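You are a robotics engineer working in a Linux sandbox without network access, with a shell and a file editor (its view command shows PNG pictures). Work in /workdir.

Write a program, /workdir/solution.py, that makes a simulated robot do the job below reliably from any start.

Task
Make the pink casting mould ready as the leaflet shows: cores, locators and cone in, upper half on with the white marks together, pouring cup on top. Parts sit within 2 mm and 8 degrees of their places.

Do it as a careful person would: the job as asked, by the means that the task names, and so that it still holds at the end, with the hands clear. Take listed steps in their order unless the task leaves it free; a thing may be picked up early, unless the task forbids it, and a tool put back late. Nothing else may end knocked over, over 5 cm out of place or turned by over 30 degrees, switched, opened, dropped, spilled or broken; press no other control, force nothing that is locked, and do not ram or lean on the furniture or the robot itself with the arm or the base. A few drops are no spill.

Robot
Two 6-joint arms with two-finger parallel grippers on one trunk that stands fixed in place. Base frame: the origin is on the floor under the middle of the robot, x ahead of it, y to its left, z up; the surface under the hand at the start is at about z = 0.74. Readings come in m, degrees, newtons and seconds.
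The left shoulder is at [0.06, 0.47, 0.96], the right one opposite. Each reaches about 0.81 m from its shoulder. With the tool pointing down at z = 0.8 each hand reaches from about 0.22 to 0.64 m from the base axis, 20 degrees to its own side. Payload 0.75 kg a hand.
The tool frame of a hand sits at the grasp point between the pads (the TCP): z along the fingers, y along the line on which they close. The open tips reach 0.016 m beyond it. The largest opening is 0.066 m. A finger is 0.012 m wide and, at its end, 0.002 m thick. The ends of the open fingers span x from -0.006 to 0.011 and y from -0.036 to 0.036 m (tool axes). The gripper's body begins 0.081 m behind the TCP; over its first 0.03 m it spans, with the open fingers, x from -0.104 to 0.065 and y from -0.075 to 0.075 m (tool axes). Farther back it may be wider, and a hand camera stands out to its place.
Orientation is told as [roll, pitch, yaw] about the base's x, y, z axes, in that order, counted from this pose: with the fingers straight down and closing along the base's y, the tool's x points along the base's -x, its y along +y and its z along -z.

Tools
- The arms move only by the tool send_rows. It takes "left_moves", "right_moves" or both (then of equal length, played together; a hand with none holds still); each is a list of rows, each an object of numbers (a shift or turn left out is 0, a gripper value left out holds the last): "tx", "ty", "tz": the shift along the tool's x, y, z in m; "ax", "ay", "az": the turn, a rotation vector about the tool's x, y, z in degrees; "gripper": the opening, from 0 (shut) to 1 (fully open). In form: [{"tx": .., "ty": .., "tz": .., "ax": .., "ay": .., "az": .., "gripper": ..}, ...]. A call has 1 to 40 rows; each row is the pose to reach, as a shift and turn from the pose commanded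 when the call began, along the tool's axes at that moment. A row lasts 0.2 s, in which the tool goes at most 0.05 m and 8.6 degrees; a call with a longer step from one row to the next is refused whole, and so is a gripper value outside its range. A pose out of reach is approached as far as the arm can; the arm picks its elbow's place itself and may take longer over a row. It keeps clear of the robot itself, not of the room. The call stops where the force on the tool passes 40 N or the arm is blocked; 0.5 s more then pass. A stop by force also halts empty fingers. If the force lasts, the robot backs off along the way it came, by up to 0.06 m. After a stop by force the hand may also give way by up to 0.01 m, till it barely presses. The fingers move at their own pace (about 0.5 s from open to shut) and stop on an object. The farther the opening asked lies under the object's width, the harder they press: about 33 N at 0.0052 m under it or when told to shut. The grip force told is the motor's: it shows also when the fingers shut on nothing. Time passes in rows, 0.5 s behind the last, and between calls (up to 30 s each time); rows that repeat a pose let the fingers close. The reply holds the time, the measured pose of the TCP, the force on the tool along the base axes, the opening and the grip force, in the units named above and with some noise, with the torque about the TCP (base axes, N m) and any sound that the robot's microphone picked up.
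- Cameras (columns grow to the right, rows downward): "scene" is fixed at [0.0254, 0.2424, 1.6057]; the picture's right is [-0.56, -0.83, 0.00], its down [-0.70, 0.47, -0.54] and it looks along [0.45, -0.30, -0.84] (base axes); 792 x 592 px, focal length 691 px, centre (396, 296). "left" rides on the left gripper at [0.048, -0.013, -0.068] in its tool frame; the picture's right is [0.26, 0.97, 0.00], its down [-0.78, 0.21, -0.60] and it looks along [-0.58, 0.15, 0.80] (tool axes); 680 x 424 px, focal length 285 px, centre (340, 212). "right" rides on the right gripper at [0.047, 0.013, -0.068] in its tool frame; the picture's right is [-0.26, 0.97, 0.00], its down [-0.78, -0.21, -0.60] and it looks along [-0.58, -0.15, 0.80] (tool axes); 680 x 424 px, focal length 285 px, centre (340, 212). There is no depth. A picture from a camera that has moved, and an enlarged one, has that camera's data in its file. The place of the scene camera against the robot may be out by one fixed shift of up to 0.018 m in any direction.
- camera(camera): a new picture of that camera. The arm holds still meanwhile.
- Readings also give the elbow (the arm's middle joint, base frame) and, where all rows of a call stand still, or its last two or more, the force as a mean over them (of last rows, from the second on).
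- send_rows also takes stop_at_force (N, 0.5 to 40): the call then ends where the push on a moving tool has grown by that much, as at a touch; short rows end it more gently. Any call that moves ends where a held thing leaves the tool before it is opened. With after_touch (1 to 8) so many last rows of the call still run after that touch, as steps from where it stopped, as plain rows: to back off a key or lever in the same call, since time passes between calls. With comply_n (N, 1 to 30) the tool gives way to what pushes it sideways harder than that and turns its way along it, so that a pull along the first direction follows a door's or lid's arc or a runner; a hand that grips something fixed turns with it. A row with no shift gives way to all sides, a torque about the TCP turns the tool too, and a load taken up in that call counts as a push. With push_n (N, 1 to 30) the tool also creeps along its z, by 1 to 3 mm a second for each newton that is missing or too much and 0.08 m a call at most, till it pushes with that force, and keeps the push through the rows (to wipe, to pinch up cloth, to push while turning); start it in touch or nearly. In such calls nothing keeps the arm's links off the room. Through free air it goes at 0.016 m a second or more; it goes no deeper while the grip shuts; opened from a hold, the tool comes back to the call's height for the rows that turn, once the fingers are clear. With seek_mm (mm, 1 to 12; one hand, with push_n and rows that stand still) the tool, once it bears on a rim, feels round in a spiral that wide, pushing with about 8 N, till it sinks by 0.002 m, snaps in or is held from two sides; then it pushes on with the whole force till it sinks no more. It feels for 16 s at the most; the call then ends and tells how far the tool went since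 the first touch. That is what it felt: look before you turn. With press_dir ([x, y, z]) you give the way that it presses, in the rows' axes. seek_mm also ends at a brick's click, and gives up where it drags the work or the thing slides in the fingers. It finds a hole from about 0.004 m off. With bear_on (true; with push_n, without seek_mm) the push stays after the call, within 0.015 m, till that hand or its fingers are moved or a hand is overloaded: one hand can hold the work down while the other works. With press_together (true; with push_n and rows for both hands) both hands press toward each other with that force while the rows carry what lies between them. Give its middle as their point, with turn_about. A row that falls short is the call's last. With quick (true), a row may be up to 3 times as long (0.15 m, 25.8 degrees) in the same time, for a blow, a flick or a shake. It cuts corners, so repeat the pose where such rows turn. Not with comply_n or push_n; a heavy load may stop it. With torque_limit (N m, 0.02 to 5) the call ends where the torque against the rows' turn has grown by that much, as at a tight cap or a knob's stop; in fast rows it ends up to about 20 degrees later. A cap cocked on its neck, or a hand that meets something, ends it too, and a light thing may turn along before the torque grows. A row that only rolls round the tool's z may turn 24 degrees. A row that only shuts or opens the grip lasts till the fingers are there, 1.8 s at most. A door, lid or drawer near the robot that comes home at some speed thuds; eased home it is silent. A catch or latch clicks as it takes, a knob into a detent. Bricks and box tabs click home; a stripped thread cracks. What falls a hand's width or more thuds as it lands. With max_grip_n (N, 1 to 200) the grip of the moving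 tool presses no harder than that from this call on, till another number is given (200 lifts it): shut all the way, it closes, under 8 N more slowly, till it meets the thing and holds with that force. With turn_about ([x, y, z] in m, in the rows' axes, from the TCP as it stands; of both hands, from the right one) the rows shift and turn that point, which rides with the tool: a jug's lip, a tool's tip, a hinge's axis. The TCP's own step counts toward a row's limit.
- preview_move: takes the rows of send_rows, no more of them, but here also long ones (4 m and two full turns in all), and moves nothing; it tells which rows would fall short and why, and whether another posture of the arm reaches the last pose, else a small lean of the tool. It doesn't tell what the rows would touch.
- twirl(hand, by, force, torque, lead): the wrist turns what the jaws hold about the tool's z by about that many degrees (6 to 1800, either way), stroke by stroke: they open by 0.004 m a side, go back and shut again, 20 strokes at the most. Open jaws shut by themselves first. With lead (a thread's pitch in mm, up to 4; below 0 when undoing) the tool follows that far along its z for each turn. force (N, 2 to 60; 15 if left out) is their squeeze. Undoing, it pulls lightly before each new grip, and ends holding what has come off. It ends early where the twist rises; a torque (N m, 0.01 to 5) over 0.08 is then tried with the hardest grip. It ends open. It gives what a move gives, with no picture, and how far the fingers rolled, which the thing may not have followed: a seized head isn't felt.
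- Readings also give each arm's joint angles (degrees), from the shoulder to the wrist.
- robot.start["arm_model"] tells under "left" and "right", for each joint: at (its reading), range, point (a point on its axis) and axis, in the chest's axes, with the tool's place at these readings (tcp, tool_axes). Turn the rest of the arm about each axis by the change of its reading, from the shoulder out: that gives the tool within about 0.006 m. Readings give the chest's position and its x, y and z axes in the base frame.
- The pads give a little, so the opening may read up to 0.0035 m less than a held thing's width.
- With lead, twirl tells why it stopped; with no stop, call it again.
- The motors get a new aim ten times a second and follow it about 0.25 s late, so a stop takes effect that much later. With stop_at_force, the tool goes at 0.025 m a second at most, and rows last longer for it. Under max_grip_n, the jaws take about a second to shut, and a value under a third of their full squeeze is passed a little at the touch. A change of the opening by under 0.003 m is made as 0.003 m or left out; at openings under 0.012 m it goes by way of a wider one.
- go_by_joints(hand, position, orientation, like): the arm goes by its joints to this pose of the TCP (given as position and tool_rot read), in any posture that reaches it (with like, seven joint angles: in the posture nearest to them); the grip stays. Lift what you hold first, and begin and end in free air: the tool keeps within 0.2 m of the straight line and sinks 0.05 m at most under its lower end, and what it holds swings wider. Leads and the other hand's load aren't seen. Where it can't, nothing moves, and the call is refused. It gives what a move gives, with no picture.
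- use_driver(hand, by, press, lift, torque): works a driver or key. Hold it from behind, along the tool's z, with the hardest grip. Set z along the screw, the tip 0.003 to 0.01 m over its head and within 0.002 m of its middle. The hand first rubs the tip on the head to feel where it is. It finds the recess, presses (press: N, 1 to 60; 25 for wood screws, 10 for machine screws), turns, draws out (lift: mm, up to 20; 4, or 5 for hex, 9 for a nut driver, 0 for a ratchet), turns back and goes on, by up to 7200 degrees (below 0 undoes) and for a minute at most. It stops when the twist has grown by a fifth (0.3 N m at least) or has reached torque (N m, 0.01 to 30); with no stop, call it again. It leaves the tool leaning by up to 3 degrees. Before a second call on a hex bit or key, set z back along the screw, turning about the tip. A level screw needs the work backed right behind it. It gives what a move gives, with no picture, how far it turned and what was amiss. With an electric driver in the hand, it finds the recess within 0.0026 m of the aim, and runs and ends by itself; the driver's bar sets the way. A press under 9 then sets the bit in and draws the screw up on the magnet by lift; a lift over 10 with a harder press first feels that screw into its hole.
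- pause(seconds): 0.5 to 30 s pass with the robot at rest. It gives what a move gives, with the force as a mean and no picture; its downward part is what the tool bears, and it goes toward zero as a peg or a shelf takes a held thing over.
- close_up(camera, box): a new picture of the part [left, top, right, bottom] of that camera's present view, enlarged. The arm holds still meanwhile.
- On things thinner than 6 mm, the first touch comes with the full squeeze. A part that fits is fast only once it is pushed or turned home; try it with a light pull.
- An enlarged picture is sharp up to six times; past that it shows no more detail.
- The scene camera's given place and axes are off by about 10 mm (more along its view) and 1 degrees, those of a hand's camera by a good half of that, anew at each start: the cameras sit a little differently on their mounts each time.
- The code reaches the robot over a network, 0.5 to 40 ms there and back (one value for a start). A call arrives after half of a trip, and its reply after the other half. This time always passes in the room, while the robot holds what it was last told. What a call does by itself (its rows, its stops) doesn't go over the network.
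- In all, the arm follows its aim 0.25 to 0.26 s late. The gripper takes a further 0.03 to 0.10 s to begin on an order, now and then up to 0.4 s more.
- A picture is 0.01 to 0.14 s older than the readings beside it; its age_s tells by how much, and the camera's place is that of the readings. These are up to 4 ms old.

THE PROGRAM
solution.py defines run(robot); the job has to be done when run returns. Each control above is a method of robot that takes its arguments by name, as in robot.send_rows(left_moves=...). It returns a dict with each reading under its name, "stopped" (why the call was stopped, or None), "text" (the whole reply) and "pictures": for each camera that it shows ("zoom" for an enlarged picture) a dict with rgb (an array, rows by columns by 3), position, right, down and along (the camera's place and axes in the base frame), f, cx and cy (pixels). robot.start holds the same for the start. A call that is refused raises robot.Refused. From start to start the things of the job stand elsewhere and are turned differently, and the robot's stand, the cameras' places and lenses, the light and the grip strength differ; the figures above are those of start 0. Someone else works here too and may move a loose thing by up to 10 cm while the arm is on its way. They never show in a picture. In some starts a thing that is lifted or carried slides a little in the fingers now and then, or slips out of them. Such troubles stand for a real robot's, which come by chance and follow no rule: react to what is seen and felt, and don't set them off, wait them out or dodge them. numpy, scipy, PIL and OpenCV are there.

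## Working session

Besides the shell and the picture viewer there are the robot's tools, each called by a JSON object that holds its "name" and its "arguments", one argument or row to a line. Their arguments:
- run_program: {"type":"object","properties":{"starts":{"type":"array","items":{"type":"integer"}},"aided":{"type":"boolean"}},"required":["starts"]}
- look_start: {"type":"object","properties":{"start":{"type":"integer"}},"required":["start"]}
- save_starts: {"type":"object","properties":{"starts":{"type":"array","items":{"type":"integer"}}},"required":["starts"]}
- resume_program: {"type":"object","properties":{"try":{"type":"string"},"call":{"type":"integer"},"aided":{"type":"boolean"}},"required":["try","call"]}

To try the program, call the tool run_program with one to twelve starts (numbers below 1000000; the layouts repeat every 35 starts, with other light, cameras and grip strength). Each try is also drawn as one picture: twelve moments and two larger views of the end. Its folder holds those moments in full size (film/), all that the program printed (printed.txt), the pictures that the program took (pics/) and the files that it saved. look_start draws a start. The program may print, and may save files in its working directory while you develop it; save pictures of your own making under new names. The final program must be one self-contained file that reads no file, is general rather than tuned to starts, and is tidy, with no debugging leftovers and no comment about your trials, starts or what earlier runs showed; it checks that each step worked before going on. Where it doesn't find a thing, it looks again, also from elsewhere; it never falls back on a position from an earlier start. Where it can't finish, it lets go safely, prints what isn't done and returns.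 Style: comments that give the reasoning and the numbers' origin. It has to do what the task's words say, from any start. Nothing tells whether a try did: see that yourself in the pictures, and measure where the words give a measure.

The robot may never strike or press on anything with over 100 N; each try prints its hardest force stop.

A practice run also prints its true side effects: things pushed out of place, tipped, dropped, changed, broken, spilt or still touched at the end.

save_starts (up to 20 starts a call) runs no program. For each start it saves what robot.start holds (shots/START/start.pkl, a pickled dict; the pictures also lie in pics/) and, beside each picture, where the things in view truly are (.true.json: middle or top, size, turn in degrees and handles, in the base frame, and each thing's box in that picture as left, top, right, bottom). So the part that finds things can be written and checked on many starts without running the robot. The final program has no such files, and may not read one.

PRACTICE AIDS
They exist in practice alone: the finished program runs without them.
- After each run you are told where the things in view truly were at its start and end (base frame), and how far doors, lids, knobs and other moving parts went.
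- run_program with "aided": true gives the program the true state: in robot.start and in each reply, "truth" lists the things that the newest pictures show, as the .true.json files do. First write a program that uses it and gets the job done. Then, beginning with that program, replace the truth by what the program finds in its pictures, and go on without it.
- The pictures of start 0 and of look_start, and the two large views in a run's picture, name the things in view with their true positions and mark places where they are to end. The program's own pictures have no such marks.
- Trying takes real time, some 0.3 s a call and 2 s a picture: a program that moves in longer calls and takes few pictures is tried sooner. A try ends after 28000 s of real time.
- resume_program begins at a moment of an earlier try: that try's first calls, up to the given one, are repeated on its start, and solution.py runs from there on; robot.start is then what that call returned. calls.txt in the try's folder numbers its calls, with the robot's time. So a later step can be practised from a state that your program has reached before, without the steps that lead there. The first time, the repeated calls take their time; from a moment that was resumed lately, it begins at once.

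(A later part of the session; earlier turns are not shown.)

{"name": "run_program", "arguments": {
  "starts": [3,8,12,18,2,7,16,23,5,31],
  "aided": true
}}

```text
start 3: the program ran to its end; ended at 910 s after 645 calls; force stops 0; side effects: none; picture: runs/013_start3/film.png
truly, at the start (base frame, m): lower mould half middle [0.41, 0.027, 0.762], turned -90.0 degrees; drop core middle [0.332, 0.162, 0.763], turned -80.0 degrees; drop core middle [0.551, 0.195, 0.751], turned -134.0 degrees; drop core middle [0.3, 0.233, 0.763], turned 149.0 degrees; drop core middle [0.272, 0.061, 0.751], turned -101.0 degrees; round core middle [0.539, 0.033, 0.751], turned 124.0 degrees; round core middle [0.417, 0.327, 0.763], turned 98.0 degrees; round core middle [0.51, 0.253, 0.763], turned -97.0 degrees; round core middle [0.434, 0.162, 0.763], turned -90.0 degrees; domed locator middle [0.472, 0.217, 0.762], turned 143.0 degrees; domed locator middle [0.382, 0.162, 0.762], turned -90.0 degrees; domed locator middle [0.509, -0.089, 0.762], turned 100.0 degrees; spreader cone middle [0.543, -0.005, 0.752], turned 173.0 degrees; upper mould half middle [0.378, -0.193, 0.773], turned 9.0 degrees; pouring cup middle [0.304, 0.316, 0.775], turned -111.0 degrees; mould board middle [0.41, 0.027, 0.753], turned -90.0 degrees
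truly, at the end (base frame, m): lower mould half middle [0.411, 0.026, 0.762], turned -90.0 degrees; spreader cone middle [0.411, 0.026, 0.778], turned 135.0 degrees; upper mould half middle [0.41, 0.026, 0.793], turned -90.0 degrees; pouring cup middle [0.411, 0.026, 0.823], turned -62.0 degrees; folded work t-shirt middle [0.422, 0.541, 0.769], turned -89.0 degrees; polishing cloth middle [0.458, -0.447, 0.756], its own corners [[0.374, -0.413, 0.741], [0.354, -0.495, 0.742], [0.524, -0.445, 0.741], [0.495, -0.322, 0.741]], 32% lying open; folded work t-shirt middle [0.428, 0.533, 0.749], turned -91.0 degrees
145 ASIDE cone
151 LOSE cone [ 480. -270.  764.] lean 0
194 CANNOT PUT
196 ASIDE cone
202 LOSE cone [330. -70. 764.] lean 0
573 STOPPED send_rows stopped in row 20 (right hand): the held thing left the tool; the comman
574 STOPPED send_rows stopped in row 2 (right hand): the held thing left the tool; the command
645 END 1699s cpu 32s pics 202 c3 c2 d3 d3 d1 d3 r1 r1 r1 r2 l1 l1 l1 u1 p1

start 8: the program ran to its end; ended at 1156 s after 817 calls; force stops 0; side effects: none; picture: runs/013_start8/film.png
truly, at the start (base frame, m): lower mould half middle [0.41, -0.073, 0.762], turned -90.0 degrees; drop core middle [0.332, 0.062, 0.763], turned -80.0 degrees; drop core middle [0.526, 0.041, 0.763], turned -56.0 degrees; drop core middle [0.352, 0.165, 0.763], turned 18.0 degrees; drop core middle [0.307, 0.11, 0.763], turned -46.0 degrees; round core middle [0.295, -0.019, 0.763], turned 66.0 degrees; round core middle [0.451, 0.152, 0.763], turned 162.0 degrees; round core middle [0.35, 0.234, 0.763], turned 5.0 degrees; round core middle [0.423, 0.055, 0.763], turned -55.0 degrees; domed locator middle [0.516, 0.176, 0.762], turned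 -152.0 degrees; domed locator middle [0.372, 0.056, 0.762], turned 56.0 degrees; domed locator middle [0.529, -0.067, 0.762], turned 27.0 degrees; spreader cone middle [0.43, 0.1, 0.764], turned 158.0 degrees; upper mould half middle [0.41, -0.298, 0.773], turned -55.0 degrees; pouring cup middle [0.448, 0.208, 0.775], turned -65.0 degrees; mould board middle [0.41, -0.073, 0.753], turned -90.0 degrees
truly, at the end (base frame, m): lower mould half middle [0.411, -0.073, 0.762], turned -90.0 degrees; spreader cone middle [0.41, -0.074, 0.778], turned -127.0 degrees; upper mould half middle [0.41, -0.074, 0.793], turned -90.0 degrees; pouring cup middle [0.41, -0.073, 0.823], turned 39.0 degrees; folded work t-shirt middle [0.422, 0.441, 0.769], turned -89.0 degrees; folded work t-shirt middle [0.428, 0.433, 0.749], turned -91.0 degrees; polishing cloth middle [0.458, -0.547, 0.756], its own corners [[0.374, -0.513, 0.741], [0.354, -0.595, 0.742], [0.524, -0.545, 0.741], [0.495, -0.422, 0.741]], 32% lying open
200   confirm drop core 0.03 False [ 0.2 -1.2 -0.1 -0.  -0.  -1.8] TRUE [ 20.4 -55.9   0.1] t0
200 LOSE drop core [298. 111. 763.] lean 0
427 CANNOT PUT
443 CANNOT PUT
445 ASIDE round core
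451 LOSE round core [320.  89. 777.] lean 0
458 restate left [-0.1 -1.1  2.7  0.2 -2.8 -0.7]
817 END 2210s cpu 38s pics 262 c3 d1 d1 d1 d4 r2 r1 r1 r1 r1 r6 r1 l1 l1 l2 u0 c1 u1 p1

start 12: the program ran to its end; ended at 927 s after 705 calls; force stops 0; side effects: none; picture: runs/013_start12/film.png
truly, at the start (base frame, m): lower mould half middle [0.451, -0.03, 0.762], turned -90.0 degrees; drop core middle [0.375, 0.106, 0.763], turned -80.0 degrees; drop core middle [0.566, 0.126, 0.763], turned -138.0 degrees; drop core middle [0.461, 0.206, 0.763], turned 74.0 degrees; drop core middle [0.517, 0.098, 0.763], turned 9.0 degrees; round core middle [0.559, 0.093, 0.763], turned 35.0 degrees; round core middle [0.56, 0.188, 0.763], turned -91.0 degrees; round core middle [0.4, 0.245, 0.763], turned -160.0 degrees; round core middle [0.476, 0.105, 0.763], turned -90.0 degrees; domed locator middle [0.516, 0.206, 0.762], turned 37.0 degrees; domed locator middle [0.43, 0.117, 0.762], turned 89.0 degrees; domed locator middle [0.57, 0.059, 0.762], turned -123.0 degrees; spreader cone middle [0.528, 0.151, 0.764], turned -90.0 degrees; upper mould half middle [0.449, -0.255, 0.773], turned -55.0 degrees; pouring cup middle [0.57, 0.236, 0.775], turned -2.0 degrees; mould board middle [0.451, -0.03, 0.753], turned -90.0 degrees
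truly, at the end (base frame, m): lower mould half middle [0.45, -0.029, 0.762], turned -89.0 degrees; spreader cone middle [0.45, -0.029, 0.778], turned -99.0 degrees; upper mould half middle [0.45, -0.029, 0.793], turned -89.0 degrees; pouring cup middle [0.45, -0.03, 0.823], turned -14.0 degrees; folded work t-shirt middle [0.472, 0.491, 0.769], turned -89.0 degrees; folded work t-shirt middle [0.478, 0.483, 0.749], turned -91.0 degrees; polishing cloth middle [0.508, -0.497, 0.756], its own corners [[0.424, -0.463, 0.741], [0.404, -0.545, 0.742], [0.574, -0.495, 0.741], [0.545, -0.372, 0.741]], 32% lying open
265 ASIDE drop core
271 LOSE drop core [450. 241. 763.] lean 0
450 CANNOT PUT
466 CANNOT PUT
468 ASIDE round core
475 LOSE round core [370. 130. 763.] lean 0
510   confirm round core 0.01 False [0.2 1.5 0.1 0.  0.  0. ] TRUE [ 18.4 -95.8  -0.1] t0
705 END 1821s cpu 32s pics 232 c4 d3 d1 d3 d1 r4 r1 r3 r1 r1 r1 l1 l1 l4 u1 p1

start 18: the program ran to its end; ended at 1600 s after 1001 calls; force stops 0; side effects: none; picture: runs/013_start18/film.png
truly, at the start (base frame, m): lower mould half middle [0.395, -0.056, 0.762], turned -1.0 degrees; drop core middle [0.332, 0.062, 0.763], turned -80.0 degrees; drop core middle [0.368, 0.109, 0.763], turned -60.0 degrees; drop core middle [0.47, 0.125, 0.763], turned 119.0 degrees; drop core middle [0.276, -0.085, 0.751], turned -123.0 degrees; round core middle [0.33, 0.109, 0.763], turned -90.0 degrees; round core middle [0.383, 0.243, 0.763], turned -91.0 degrees; round core middle [0.417, 0.208, 0.763], turned -164.0 degrees; round core middle [0.434, 0.062, 0.763], turned -90.0 degrees; domed locator middle [0.529, 0.142, 0.762], turned -46.0 degrees; domed locator middle [0.382, 0.062,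 0.762], turned -90.0 degrees; domed locator middle [0.55, -0.004, 0.75], turned 14.0 degrees; spreader cone middle [0.527, -0.135, 0.764], turned -28.0 degrees; upper mould half middle [0.425, -0.286, 0.773], turned -179.0 degrees; pouring cup middle [0.52, 0.202, 0.775], turned 90.0 degrees; mould board middle [0.41, -0.073, 0.753], turned -90.0 degrees
truly, at the end (base frame, m): lower mould half middle [0.347, -0.082, 0.762], turned 7.0 degrees; drop core middle [0.387, -0.112, 0.773], turned 53.0 degrees; drop core middle [0.317, -0.121, 0.773], turned -37.0 degrees; drop core middle [0.377, -0.043, 0.773], turned 141.0 degrees; drop core middle [0.308, -0.052, 0.773], turned -126.0 degrees; round core middle [0.34, -0.027, 0.773], turned -49.0 degrees; round core middle [0.403, -0.075, 0.773], turned -136.0 degrees; round core middle [0.292, -0.09, 0.773], turned -55.0 degrees; round core middle [0.355, -0.138, 0.773], turned -80.0 degrees; domed locator middle [0.383, -0.15, 0.776], turned 76.0 degrees; domed locator middle [0.272, -0.065, 0.776], turned 5.0 degrees; domed locator middle [0.364, -0.007, 0.776], turned 40.0 degrees; spreader cone middle [0.347, -0.082, 0.778], turned 12.0 degrees; upper mould half middle [0.412, -0.258, 0.773], turned 6.0 degrees; pouring cup middle [0.435, 0.191, 0.775], turned 98.0 degrees; polishing cloth middle [0.458, -0.547, 0.756], its own corners [[0.374, -0.513, 0.741], [0.354, -0.595, 0.742], [0.524, -0.545, 0.741], [0.495, -0.422, 0.741]], 32% lying open
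161 missing {'round core': 1, 'locator': 1}
511 ASIDE locator
518 LOSE locator [391. 199. 762.] lean 0
554 ASIDE locator
561 LOSE locator [330. 170. 762.] lean 0
611 STOPPED send_rows stopped in row 5 (right hand): the arm was blocked; the commanded pose i
612 restate right [-0.1 -6.1  0.6  0.3 -0.5 -0.1]
1001 OUT OF CALLS
1001 END 2680s cpu 64s pics 351 c1 d1 d2 d4 d1 r2 r3 r3 r1 l1 l1 l0 l1 u0

start 2: the program ran to its end; ended at 962 s after 628 calls; force stops 0; side effects: none; picture: runs/013_start2/film.png
truly, at the start (base frame, m): lower mould half middle [0.41, -0.073, 0.762], turned -90.0 degrees; drop core middle [0.331, 0.075, 0.763], turned -133.0 degrees; drop core middle [0.267, -0.084, 0.749], turned -89.0 degrees; drop core middle [0.41, 0.125, 0.763], turned -25.0 degrees; drop core middle [0.265, 0.035, 0.749], turned -92.0 degrees; round core middle [0.454, 0.104, 0.763], turned -131.0 degrees; round core middle [0.526, 0.202, 0.763], turned -110.0 degrees; round core middle [0.293, 0.184, 0.763], turned -124.0 degrees; round core middle [0.454, 0.054, 0.763], turned 50.0 degrees; domed locator middle [0.281, 0.128, 0.75], turned -147.0 degrees; domed locator middle [0.382, 0.062, 0.762], turned -90.0 degrees; domed locator middle [0.523, -0.104, 0.762], turned -52.0 degrees; spreader cone middle [0.545, 0.062, 0.757], turned -93.0 degrees; upper mould half middle [0.41, -0.298, 0.773], turned -55.0 degrees; pouring cup middle [0.453, 0.19, 0.775], turned 114.0 degrees; mould board middle [0.41, -0.073, 0.753], turned -90.0 degrees
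truly, at the end (base frame, m): lower mould half middle [0.409, -0.072, 0.762], turned -90.0 degrees; drop core middle [0.374, -0.107, 0.773], turned -45.0 degrees; drop core middle [0.375, -0.037, 0.773], turned -135.0 degrees; drop core middle [0.444, -0.108, 0.773], turned 45.0 degrees; drop core middle [0.444, -0.037, 0.773], turned 136.0 degrees; round core middle [0.353, -0.072, 0.773], turned -102.0 degrees; round core middle [0.409, -0.128, 0.773], turned 137.0 degrees; round core middle [0.466, -0.072, 0.773], turned -4.0 degrees; round core middle [0.409, -0.016, 0.773], turned 38.0 degrees; domed locator middle [0.482, -0.099, 0.776], turned -135.0 degrees; domed locator middle [0.336, -0.1, 0.777], turned -57.0 degrees; domed locator middle [0.436, 0.0, 0.776], turned -28.0 degrees; spreader cone middle [0.409, -0.073, 0.778], turned -109.0 degrees; upper mould half middle [0.39, -0.257, 0.773], turned -119.0 degrees; pouring cup middle [0.453, 0.19, 0.775], turned 114.0 degrees; folded work t-shirt middle [0.422, 0.441, 0.769], turned -89.0 degrees
561 STOPPED send_rows stopped in row 8 (right hand): the arm was blocked; the commanded pose i
562 restate right [-0.2 -3.3 -0.3  0.2  0.3 -0.1]
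570 ASIDE upper half
Giving up: no locator can be found or reached.
Not done: 1 x locator
Not done: 1 x upper half
Not done: 1 x pouring cup
628 END 1645s cpu 40s pics 203 c2 d2 d1 d3 d2 r1 r1 r2 r1 l2 l1 l1 u0

start 7: the program ran to its end; ended at 409 s after 245 calls; force stops 0; side effects: none; picture: runs/013_start7/film.png
truly, at the start (base frame, m): lower mould half middle [0.46, -0.073, 0.762], turned -90.0 degrees; drop core middle [0.382, 0.062, 0.763], turned -80.0 degrees; drop core middle [0.595, -0.126, 0.751], turned -107.0 degrees; drop core middle [0.59, 0.254, 0.748], turned 166.0 degrees; drop core middle [0.323, 0.108, 0.751], turned 38.0 degrees; round core middle [0.449, 0.102, 0.763], turned 125.0 degrees; round core middle [0.316, 0.154, 0.747], turned 90.0 degrees; round core middle [0.481, 0.241, 0.763], turned 156.0 degrees; domed locator middle [0.414, 0.209, 0.762], turned 162.0 degrees; domed locator middle [0.416, 0.08, 0.762], turned 5.0 degrees; domed locator middle [0.593, -0.089, 0.75], turned -116.0 degrees; spreader cone middle [0.323, -0.006, 0.752], turned -157.0 degrees; upper mould half middle [0.44, -0.302, 0.773], turned -76.0 degrees; pouring cup middle [0.53, 0.207, 0.775], turned -90.0 degrees; mould board middle [0.46, -0.073, 0.753], turned -90.0 degrees; folded work t-shirt middle [0.472, 0.441, 0.769], turned -89.0 degrees
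truly, at the end (base frame, m): lower mould half middle [0.46, -0.073, 0.762], turned -90.0 degrees; drop core middle [0.425, -0.038, 0.773], turned -136.0 degrees; drop core middle [0.425, -0.108, 0.773], turned -45.0 degrees; drop core middle [0.495, -0.109, 0.773], turned 47.0 degrees; round core middle [0.316, 0.154, 0.747], turned 90.0 degrees; round core middle [0.481, 0.241, 0.763], turned 156.0 degrees; round core middle [0.484, 0.062, 0.763], turned -90.0 degrees; domed locator middle [0.414, 0.209, 0.762], turned 162.0 degrees; domed locator middle [0.416, 0.08, 0.762], turned 5.0 degrees; domed locator middle [0.593, -0.089, 0.75], turned -116.0 degrees; spreader cone middle [0.46, -0.073, 0.778], turned -158.0 degrees; upper mould half middle [0.44, -0.302, 0.773], turned -76.0 degrees; pouring cup middle [0.53, 0.207, 0.775], turned -90.0 degrees; folded work t-shirt middle [0.472, 0.441, 0.769], turned -89.0 degrees; folded work t-shirt middle [0.478, 0.433, 0.749], turned -91.0 degrees; polishing cloth middle [0.508, -0.547, 0.756], its own corners [[0.424, -0.513, 0.741], [0.404, -0.595, 0.742], [0.574, -0.545, 0.741], [0.545, -0.422, 0.741]], 32% lying open
Giving up: no drop core can be found or reached.
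Not done: 1 x drop core
Not done: 4 x round core
Not done: 3 x locator
Not done: 1 x upper half
Not done: 1 x pouring cup
245 END 636s cpu 22s pics 87 c2 d2 d1 d1

start 16: the program ran to its end; ended at 982 s after 708 calls; force stops 0; side effects: none; picture: runs/013_start16/film.png
truly, at the start (base frame, m): lower mould half middle [0.51, -0.073, 0.762], turned -90.0 degrees; drop core middle [0.444, 0.045, 0.763], turned 30.0 degrees; drop core middle [0.403, 0.089, 0.763], turned -172.0 degrees; drop core middle [0.458, 0.131, 0.763], turned -3.0 degrees; drop core middle [0.393, -0.028, 0.763], turned 133.0 degrees; round core middle [0.457, -0.199, 0.763], turned -116.0 degrees; round core middle [0.408, 0.147, 0.763], turned -130.0 degrees; round core middle [0.505, 0.116, 0.763], turned -70.0 degrees; round core middle [0.518, 0.066, 0.763], turned 153.0 degrees; domed locator middle [0.364, 0.202, 0.747], turned -90.0 degrees; domed locator middle [0.482, 0.062, 0.762], turned -90.0 degrees; domed locator middle [0.537, 0.112, 0.762], turned -50.0 degrees; spreader cone middle [0.618, 0.103, 0.764], turned -79.0 degrees; upper mould half middle [0.511, -0.326, 0.773], turned 90.0 degrees; pouring cup middle [0.654, 0.152, 0.76], turned 174.0 degrees; mould board middle [0.51, -0.073, 0.753], turned -90.0 degrees
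truly, at the end (base frame, m): lower mould half middle [0.506, -0.077, 0.762], turned -91.0 degrees; drop core middle [0.327, -0.127, 0.751], turned 15.0 degrees; drop core middle [0.404, 0.089, 0.763], turned -172.0 degrees; drop core middle [0.458, 0.132, 0.763], turned -3.0 degrees; drop core middle [0.471, -0.111, 0.773], turned -46.0 degrees; round core middle [0.457, -0.199, 0.763], turned -116.0 degrees; round core middle [0.408, 0.147, 0.763], turned -130.0 degrees; round core middle [0.535, 0.169, 0.763], turned -61.0 degrees; round core middle [0.518, 0.066, 0.763], turned 153.0 degrees; domed locator middle [0.364, 0.202, 0.747], turned -90.0 degrees; domed locator middle [0.482, 0.062, 0.762], turned -90.0 degrees; domed locator middle [0.537, 0.112, 0.762], turned -50.0 degrees; spreader cone middle [0.506, -0.077, 0.778], turned -103.0 degrees; upper mould half middle [0.511, -0.326, 0.773], turned 90.0 degrees; pouring cup middle [0.654, 0.152, 0.76], turned 174.0 degrees; folded work t-shirt middle [0.522, 0.441, 0.769], turned -89.0 degrees
198 STOPPED send_rows stopped in row 5 (right hand): the held thing left the tool; the command
199 restate right [-0.  -1.2 -0.4  0.   0.1  0.1]
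200 NO GRIP gap 0.0
200 LOSE drop core [453.  44. 762.] lean 2
275 CANNOT PUT
277 ASIDE drop core
283 LOSE drop core [431.  20. 763.] lean 0
Giving up: too many tries have failed.
Not done: 3 x drop core
Not done: 4 x round core
Not done: 3 x locator
Not done: 1 x upper half
Not done: 1 x pouring cup
708 END 1731s cpu 42s pics 212 c1 d1 d1 d5 d6 d6 d6 d6

start 23: the program ran to its end; ended at 817 s after 580 calls; force stops 0; side effects: none; picture: runs/013_start23/film.png
truly, at the start (base frame, m): lower mould half middle [0.418, -0.063, 0.762], turned -177.0 degrees; drop core middle [0.337, 0.06, 0.763], turned -80.0 degrees; drop core middle [0.297, -0.056, 0.763], turned -72.0 degrees; drop core middle [0.394, 0.218, 0.763], turned 96.0 degrees; drop core middle [0.41, 0.108, 0.763], turned 141.0 degrees; round core middle [0.477, 0.077, 0.763], turned 125.0 degrees; round core middle [0.556, 0.233, 0.747], turned 90.0 degrees; round core middle [0.432, 0.225, 0.763], turned -102.0 degrees; round core middle [0.439, 0.06, 0.763], turned -90.0 degrees; domed locator middle [0.496, 0.144, 0.762], turned -95.0 degrees; domed locator middle [0.412, 0.075, 0.762], turned 97.0 degrees; domed locator middle [0.297, 0.109, 0.762], turned -103.0 degrees; spreader cone middle [0.531, 0.081, 0.764], turned 118.0 degrees; upper mould half middle [0.418, -0.3, 0.773], turned -55.0 degrees; pouring cup middle [0.484, 0.206, 0.775], turned -90.0 degrees; folded work t-shirt middle [0.422, 0.441, 0.769], turned -89.0 degrees
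truly, at the end (base frame, m): lower mould half middle [0.418, -0.063, 0.762], turned -177.0 degrees; spreader cone middle [0.418, -0.064, 0.778], turned 112.0 degrees; upper mould half middle [0.418, -0.064, 0.793], turned -177.0 degrees; pouring cup middle [0.418, -0.064, 0.823], turned -23.0 degrees; folded work t-shirt middle [0.422, 0.441, 0.769], turned -89.0 degrees; folded work t-shirt middle [0.428, 0.433, 0.749], turned -91.0 degrees; polishing cloth middle [0.458, -0.547, 0.756], its own corners [[0.374, -0.513, 0.741], [0.354, -0.595, 0.742], [0.524, -0.545, 0.741], [0.495, -0.422, 0.741]], 32% lying open
482   seated locator False 0.83 0.98 0.6 7.4 TRUE [0.1 0.3 0. ] t0
482 LOSE locator [488. -86. 776.] lean 0
580 END 1515s cpu 29s pics 186 c3 d1 d1 d2 d1 r2 r3 r1 r1 l4 l1 l1 u1 p1

start 5: the program ran to its end; ended at 847 s after 586 calls; force stops 0; side effects: none; picture: runs/013_start5/film.png
truly, at the start (base frame, m): lower mould half middle [0.41, -0.023, 0.762], turned -90.0 degrees; drop core middle [0.332, 0.112, 0.763], turned -80.0 degrees; drop core middle [0.493, 0.121, 0.763], turned 142.0 degrees; drop core middle [0.511, 0.195, 0.763], turned -76.0 degrees; drop core middle [0.276, 0.025, 0.751], turned -72.0 degrees; round core middle [0.278, 0.107, 0.751], turned 106.0 degrees; round core middle [0.431, 0.29, 0.763], turned 121.0 degrees; round core middle [0.31, 0.26, 0.763], turned 116.0 degrees; round core middle [0.434, 0.112, 0.763], turned -90.0 degrees; domed locator middle [0.349, 0.232, 0.762], turned 26.0 degrees; domed locator middle [0.364, 0.11, 0.762], turned -69.0 degrees; domed locator middle [0.556, -0.069, 0.747], turned 89.0 degrees; spreader cone middle [0.564, -0.009, 0.75], turned 144.0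 degrees; upper mould half middle [0.333, -0.259, 0.773], turned 80.0 degrees; pouring cup middle [0.441, 0.208, 0.775], turned -120.0 degrees; mould board middle [0.41, -0.023, 0.753], turned -90.0 degrees
truly, at the end (base frame, m): lower mould half middle [0.41, -0.023, 0.762], turned -90.0 degrees; spreader cone middle [0.41, -0.023, 0.778], turned 16.0 degrees; upper mould half middle [0.411, -0.023, 0.793], turned -90.0 degrees; pouring cup middle [0.41, -0.023, 0.823], turned 168.0 degrees; folded work t-shirt middle [0.422, 0.491, 0.769], turned -89.0 degrees; folded work t-shirt middle [0.428, 0.483, 0.749], turned -91.0 degrees; polishing cloth middle [0.458, -0.497, 0.756], its own corners [[0.374, -0.463, 0.741], [0.354, -0.545, 0.742], [0.524, -0.495, 0.741], [0.495, -0.372, 0.741]], 32% lying open
160 ASIDE cone
167 LOSE cone [ 320. -130.  762.] lean 137
586 END 1533s cpu 34s pics 185 c3 d1 d2 d3 d1 r1 r1 r1 r1 l1 l1 l1 u1 p1

start 31: the program ran to its end; ended at 923 s after 670 calls; force stops 0; side effects: none; picture: runs/013_start31/film.png
truly, at the start (base frame, m): lower mould half middle [0.324, -0.016, 0.762], turned -92.0 degrees; drop core middle [0.45, 0.065, 0.763], turned 51.0 degrees; drop core middle [0.384, 0.158, 0.763], turned -115.0 degrees; drop core middle [0.412, 0.269, 0.763], turned 47.0 degrees; drop core middle [0.549, 0.046, 0.751], turned -160.0 degrees; round core middle [0.465, 0.118, 0.763], turned 90.0 degrees; round core middle [0.353, 0.21, 0.763], turned 1.0 degrees; round core middle [0.361, 0.277, 0.763], turned 57.0 degrees; round core middle [0.338, 0.116, 0.763], turned -135.0 degrees; domed locator middle [0.494, 0.222, 0.762], turned 77.0 degrees; domed locator middle [0.403, 0.099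, 0.762], turned -16.0 degrees; domed locator middle [0.517, 0.088, 0.762], turned 108.0 degrees; spreader cone middle [0.488, 0.05, 0.764], turned -100.0 degrees; upper mould half middle [0.461, -0.264, 0.773], turned -90.0 degrees; pouring cup middle [0.572, 0.27, 0.76], turned -3.0 degrees; mould board middle [0.41, -0.023, 0.753], turned -90.0 degrees
truly, at the end (base frame, m): lower mould half middle [0.325, -0.017, 0.762], turned -92.0 degrees; upper mould half middle [0.324, -0.018, 0.793], turned -92.0 degrees; pouring cup middle [0.324, -0.018, 0.823], turned -58.0 degrees; folded work t-shirt middle [0.422, 0.491, 0.769], turned -89.0 degrees; folded work t-shirt middle [0.428, 0.483, 0.749], turned -91.0 degrees; polishing cloth middle [0.458, -0.497, 0.756], its own corners [[0.374, -0.463, 0.741], [0.354, -0.545, 0.742], [0.524, -0.495, 0.741], [0.495, -0.372, 0.741]], 32% lying open
321 CANNOT PUT
323 ASIDE drop core
330 LOSE drop core [381. 139. 763.] lean 0
517   confirm locator 0.13 False [ 5.  -0.7 -0.   0.   0.   0. ] TRUE [-62.7  78.2   0.1] t0
517 LOSE locator [521.  85. 762.] lean 0
670 END 1666s cpu 35s pics 217 c4 d1 d1 d1 d4 d1 r1 r1 r4 r2 l1 l2 l1 u1 p1
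```

```bash
cd /workdir && ls && wc -l src/*.py && ls runs | tail -20
```

```text
build.py
cal1.py
cal2.py
cal3.py
core.py
dev.py
ed.py
exp
fing.py
geo1.py
lead1.py
lib.py
montage.py
old
pics
runs
shots
show.py
shp.py
solution.py
src
start0
sv.py
t1.py
t2.py
t3.py
t4.py
trk.py
truth.py
v
   168 src/a_geometry.py
   155 src/b_shapes.py
   341 src/c_vision.py
   159 src/c_wparts.py
   307 src/d_arm.py
   232 src/e_space.py
   185 src/f_plan.py
   367 src/g_scene.py
   313 src/h_job.py
  2227 total
010_start16
010_start18
010_start2
010_start23
010_start31
010_start34
011_start18
011_start31
012_start2
012_start3
013_start12
013_start16
013_start18
013_start2
013_start23
013_start3
013_start31
013_start5
013_start7
013_start8
```

```bash
cd /workdir && cat src/h_job.py
```

```text
# ---------------------------------------------------------------------------
# The job
# ---------------------------------------------------------------------------

UPPER_HALF_MASS = 0.5
# After two misses the aim is varied by about the doubt in the pictures: in mm, towards the
# camera's side, where it is greatest, and across.
AIM_VARIATIONS = [(0, 0), (0, 0), (0.9, 0), (-0.9, 0), (0, 0.8), (0, -0.8)]


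class Job:
    def __init__(self, robot):
        self.scene = Scene(robot)
        self.arm = None
        # The part in the hand, in the hand's frame; the grip's width; where it may be set down.
        self.held, self.width, self.stages = None, 0.0, None
        # The hand's poses in the grips that have been tried since a part last went home.
        self.grips = []
        self.ready_to_close = False

    def undone(self):
        return [kind for kind in LEAFLET_ORDER if self.scene.empty_seats(kind)]

    def work(self):
        """Take one step after another. A part needs two, and two more for each change of grip."""
        seated, fruitless, stopped = 0, 0, False
        while self.undone():
            if len(self.scene.seated) > seated:
                seated, fruitless, self.grips = len(self.scene.seated), 0, []
            fruitless += 1
            if fruitless > 24:
                raise GivenUp("too many tries have failed")
            try:
                if stopped:
                    self.back_off()
                stopped = False
                self.step(self.undone()[0])
            except Blocked:
                stopped = True

    def step(self, kind):
        scene = self.scene
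        if not scene.calibrated:
            scene.prepare()
        elif self.held:
            self.deliver()
        elif not scene.mapped:
            scene.map_bench()
        elif kind is UPPER and not self.ready_to_close:
            self.ready_to_close = scene.inspect() and self.undone()[0] is UPPER
        else:
            self.fetch(kind)

    def back_off(self):
        for arm in self.scene.unparked:
            arm.line(shift(z=30) @ arm.hand)
            arm.restate_aim()

    def fetch(self, kind):
        scene = self.scene
        if not scene.lying_about(kind):
            scene.search(kind)
        seats = [scene.mould @ seat for seat in scene.empty_seats(kind)]
        if not seats:
            return
        hand = origin(scene.unparked[0].hand)
        parts = sorted(scene.lying_about(kind), key=lambda part: length(part.middle - hand))
        spots = scene.bench.free_spots(scene.ground(), kind)
        for part in parts:
            plan = plan_transfer(scene.arms, kind, part.frame, seats, spots, scene.ground(part), self.grips)
            if plan:
                self.arm, hand, self.width, part.frame, targets, left = plan
                self.stages = targets[len(seats):], left[len(seats):]
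                return self.pick(part, hand)
        for part in parts if kind is not UPPER else []:
            plan = plan_pinch(scene.arms, kind, part.frame, scene.ground(part), self.grips)
            if plan:
                (self.arm, hand, self.width), self.stages = plan, None
                return self.pick(part, hand)
        raise GivenUp(f"no {kind.name} can be found or reached")

    def pick(self, part, hand):
        scene, arm = self.scene, self.arm
        scene.use(arm)
        self.grips.append(hand)
        ground, hold = scene.ground(), inverse(part.frame) @ hand
        # From 40 mm up the part shows between the open fingers.
        rise = np.clip(10 - ground.clearance(hand, hand_points(WIDEST_GAP)), 40, 70)
        travel(arm, shift(z=rise) @ hand, ground, WIDEST_GAP)
        seen = scene.confirm(arm, part)
        if seen is None:
            return scene.lose(part)
        hand = seen.frame @ hold
        arm.grip(opening_for(self.width))
        arm.line(hand, 7)
        arm.settle(hand, 1.2, 2)
        # The pads centre the part and square it up; the rest of the hand's miss stays.
        miss = step_between(np.eye(4), inverse(arm.hand) @ hand) * [1, 0, 1, 0, 1, 1]
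        arm.grip(0)
        if not self.gripping():
            self.let_go()
            return scene.lose(part)
        scene.loose.remove(part)
        self.held = Part(part.kind, nudged(np.eye(4), miss) @ inverse(hold))
        arm.set_load(UPPER_HALF_MASS * (part.kind is UPPER))
        arm.line(shift(z=30) @ arm.hand, 8)

    def gripping(self):
        """The thinnest part is 13 mm across, and the pads give by up to 3.5 mm."""
        return 7 < self.arm.gap < self.width + 3

    def let_go(self):
        arm = self.arm
        arm.follow(arm.angles[None], free=False)
        arm.grip(max(opening_for(self.width), arm.gap + 8))
        self.held = None
        arm.set_load(0.0)
        arm.line(shift(z=35) @ arm.hand, 8)

    def see_held(self, sunk=-1):
        """Measure how the part sits in the fingers; gives the fit's score."""
        arm, kind = self.arm, self.held.kind
        part, solid = self.held.carried_by(arm.hand), Above(kind.solid, sunk)
        view = arm.picture() if kind is UPPER else arm.picture(part.middle, 1.8 * kind.height)
        (ahead, across, along), up, still = arm.hand[:3, :3].T, part.frame[:3, Z], np.zeros(3)
        # It can slide along the pads and swing between them, but hardly do anything else.
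        lever = part.corners.mean(0) - origin(arm.hand) + 4 * along
        freedom = [np.r_[ahead, still], np.r_[0.3 * across, still], np.r_[along, still]]
        freedom += [np.r_[np.radians(np.cross(turn, lever)), turn]
                    for turn in [2 * across, 0.5 * np.cross(across, up)] + [4 * up] * (kind is DROP)]
        frame, score = fit_solid(solid, part.frame, [view], np.array(freedom), 6, 0.6)
        for wider in (3, 8):
            found = fit_solid(solid, part.frame, [view], wider * np.array(freedom), 8, 0.6)
            # A wider search always scores a little better, so it counts only if it does so clearly.
            if found[1] > score + 0.08:
                frame, score = found
        marked = turned_to_mark([view], frame) if kind is UPPER else None
        if score > LEAST_SCORE:
            self.held = Part(kind, inverse(arm.hand) @ (frame if marked is None else marked))
        return score

    def hand_for(self, goal, height):
        """The hand's pose that has the held part so high over the goal."""
        return shift(z=height) @ goal @ inverse(self.held.frame)

    def can_put(self, goal):
        """Whether the hand can still bring the part there, now that it may have slid."""
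        return np.isfinite(put_costs(self.arm, self.hand_for(goal, 0)[None], self.scene.ground(), -2)[0])

    def carry_over(self, goal, height):
        travel(self.arm, self.hand_for(goal, height), self.scene.ground(), held=self.held)

    def deliver(self):
        scene, arm, kind = self.scene, self.arm, self.held.kind
        if not self.gripping():
            part, self.held = self.held.carried_by(arm.hand), None
            arm.set_load(0.0)
            return scene.lose(part.carried_by(shift(z=BOARD_TOP + 10 - part.middle[Z])))
        if self.stages is None or self.see_held() < LEAST_SCORE:
            return self.set_aside()
        seats = [scene.mould @ seat for seat in scene.empty_seats(kind)]
        put = plan_put(arm, kind, self.held.frame, np.concatenate([seats, self.stages[0]]),
                       np.r_[np.zeros(len(seats)), self.stages[1]], scene.ground())
        if put is None:
            return self.set_aside()
        number, goal = put
        if number < len(seats):
            return self.insert(inverse(scene.mould) @ goal)
        self.carry_over(goal, 25)
        self.see_held()
        if self.can_put(goal):
            scene.loose.append(self.set_down(goal))

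    def set_down(self, goal):
        """Lower the part the last bit and let go; gives it as it should now stand."""
        arm = self.arm
        arm.line(self.hand_for(goal, 4), 6)
        arm.line(self.hand_for(goal, -1), 2, free=False)
        part = self.held.carried_by(arm.hand).settled()
        self.let_go()
        return part

    def put_away(self):
        """Set the part down on a free spot within easy reach, if possible so that it rests."""
        scene, part = self.scene, self.held.carried_by(self.arm.hand)
        ground = scene.ground()
        spots = scene.bench.free_spots(ground, part.kind)
        spot, turn = grid(np.arange(len(spots)), np.arange(0, 360, 30.0))
        # Within 480 mm of a shoulder the hand can lean any way.
        far = np.min([length(spots - shoulder) for shoulder in SHOULDERS.values()], 0) - 480
        remoteness = (far.clip(0) / 60)**2 + length(spots - part.middle) / 300
        for posed in (part.righted(), part):
            foot = np.r_[posed.middle[:2], posed.corners[:, Z].min()]
            goals = shift_to(spots[spot]) @ about(Z, turn) @ shift_to(-foot) @ posed.frame
            costs = put_costs(self.arm, self.hand_for(goals, 2), ground, -2) + remoteness[spot]
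            if np.isfinite(costs).any():
                self.carry_over(goals[costs.argmin()], 25)
                return self.set_down(goals[costs.argmin()])
        raise GivenUp(f"there is no room to put the {part.kind.name} down")

    def set_aside(self):
        """Put the part away and look at it afresh."""
        self.ready_to_close &= self.held.kind is not UPPER
        self.scene.lose(self.put_away())

    def see_mould(self):
        """The lower half's frame as it is seen past the held part, or None."""
        view = self.scene.masked(self.arm.picture(), [self.held.carried_by(self.arm.hand)])
        return self.scene.sight_mould(self.arm, view)

    def peek_past_upper_half(self, goal):
        """The upper half hides what is under it, so hold it aside to see the lower one."""
        arm, ground = self.arm, self.scene.ground()
        bearings, distances, heights = grid(np.arange(0, 360, 20.0), [90, 130, 170], [45, 75, 105])
        hands = shift_to(distances[:, None] * level(bearings)) @ self.hand_for(goal, heights)
        costs = strain(arm.angles_for(hands)) + distances / 170 + heights / 200
        costs[ground.clearance(hands, np.vstack([self.held.skin, hand_points(arm.gap)])) < 20] = np.inf
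        for number in np.flatnonzero(np.isfinite(costs)):
            view = arm.view_from(hands[number])
            view = self.scene.masked(view, [self.held.carried_by(hands[number])])
            costs[number] -= 4 * view.shows(carry(self.scene.mould, ENGRAVING_EDGES[0])).mean()
        for number in np.argsort(costs + self.scene.chance.uniform(0, 0.3, len(costs)))[:3]:
            if np.isfinite(costs[number]):
                travel(arm, hands[number], ground, held=self.held)
                mould = self.see_mould()
                if mould is not None:
                    return mould
        return None

    def insert(self, seat):
        scene, arm, kind = self.scene, self.arm, self.held.kind
        entry, expected = ENTRIES[kind], scene.mould
        if kind is UPPER:
            mould = self.peek_past_upper_half(expected @ seat)
        else:
            # The seated parts stand up to 18 mm over the top.
            self.carry_over(expected @ seat, max(kind.depth, entry) + 22)
            mould = self.see_mould()
        if mould is None:
            self.set_aside()
            return scene.find_mould()
        if length(step_between(expected, mould)) > 12:
            return
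        if kind is UPPER:
            self.carry_over(scene.mould @ seat, entry + 22)
        for variation in AIM_VARIATIONS:
            arm.line(arm.swung_up(self.hand_for(scene.mould @ seat, entry), 5), 5)
            self.see_held()
            mould = None if kind is UPPER else self.see_mould()
            goal = (scene.mould if mould is None else mould) @ seat
            if not self.can_put(goal) or length(step_between(expected @ seat, goal)) > 12:
                return arm.line(shift(z=22) @ arm.hand, 5)
            if self.enter(goal, variation):
                self.let_go()
                return self.check_seat(Part(kind, seat))
        arm.line(shift(z=30) @ arm.hand, 5)
        self.set_aside()

    def enter(self, goal, variation):
        """One try at the hole; tells whether the part has gone home."""
        arm, kind = self.arm, self.held.kind
        entry = ENTRIES[kind]
        hover = arm.swung_up(self.hand_for(goal, entry), 5)
        miss = step_between(arm.hand, hover)
        if length(miss[:3] * [1, 1, 0.8]) > 2.5 or length(miss[3:]) > 1.2:
            arm.line(hover, 3)
        towards_camera = heading(arm.hand[:3, X]) + np.array([0, 90])
        mouth = origin(goal) + [0, 0, entry - 0.5] + variation @ level(towards_camera)
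        arm.swing_in(origin(self.held.frame), mouth, self.hand_for(goal, -1))
        # Pressed on the rim, the part may have slid up in the fingers; the picture shows that.
        felt = self.height_over(goal)
        self.see_held(entry if kind is not UPPER else -1)
        return max(felt, self.height_over(goal)) < min(entry - 2, 3)

    def height_over(self, goal):
        return origin(self.arm.hand @ self.held.frame)[Z] - origin(goal)[Z]

    def check_seat(self, part):
        """Look at the part that has just been let go in its seat; in doubt, look more closely."""
        scene = self.scene
        if part.kind in INSERTS:
            view = self.arm.picture()
            mould = scene.sight_mould(self.arm, view)
            if mould is not None and is_seated(part, [view.from_within(mould)]):
                return scene.seated.append(part)
        scene.lose(part.carried_by(scene.mould))

    def finish(self):
        """Leave the hands empty and clear of the work."""
        for _ in range(3):
            try:
                if self.held and self.gripping():
                    self.put_away()
                for arm in list(self.scene.unparked):
                    self.scene.park(arm)
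                return
            except Blocked:
                continue
            except GivenUp:
                return


def run(robot):
    job = Job(robot)
    try:
        job.work()
    except GivenUp as reason:
        print(f"Giving up: {reason}.")
    job.finish()
    for kind in job.undone():
        print(f"Not done: {len(job.scene.empty_seats(kind))} x {kind.name}")
```

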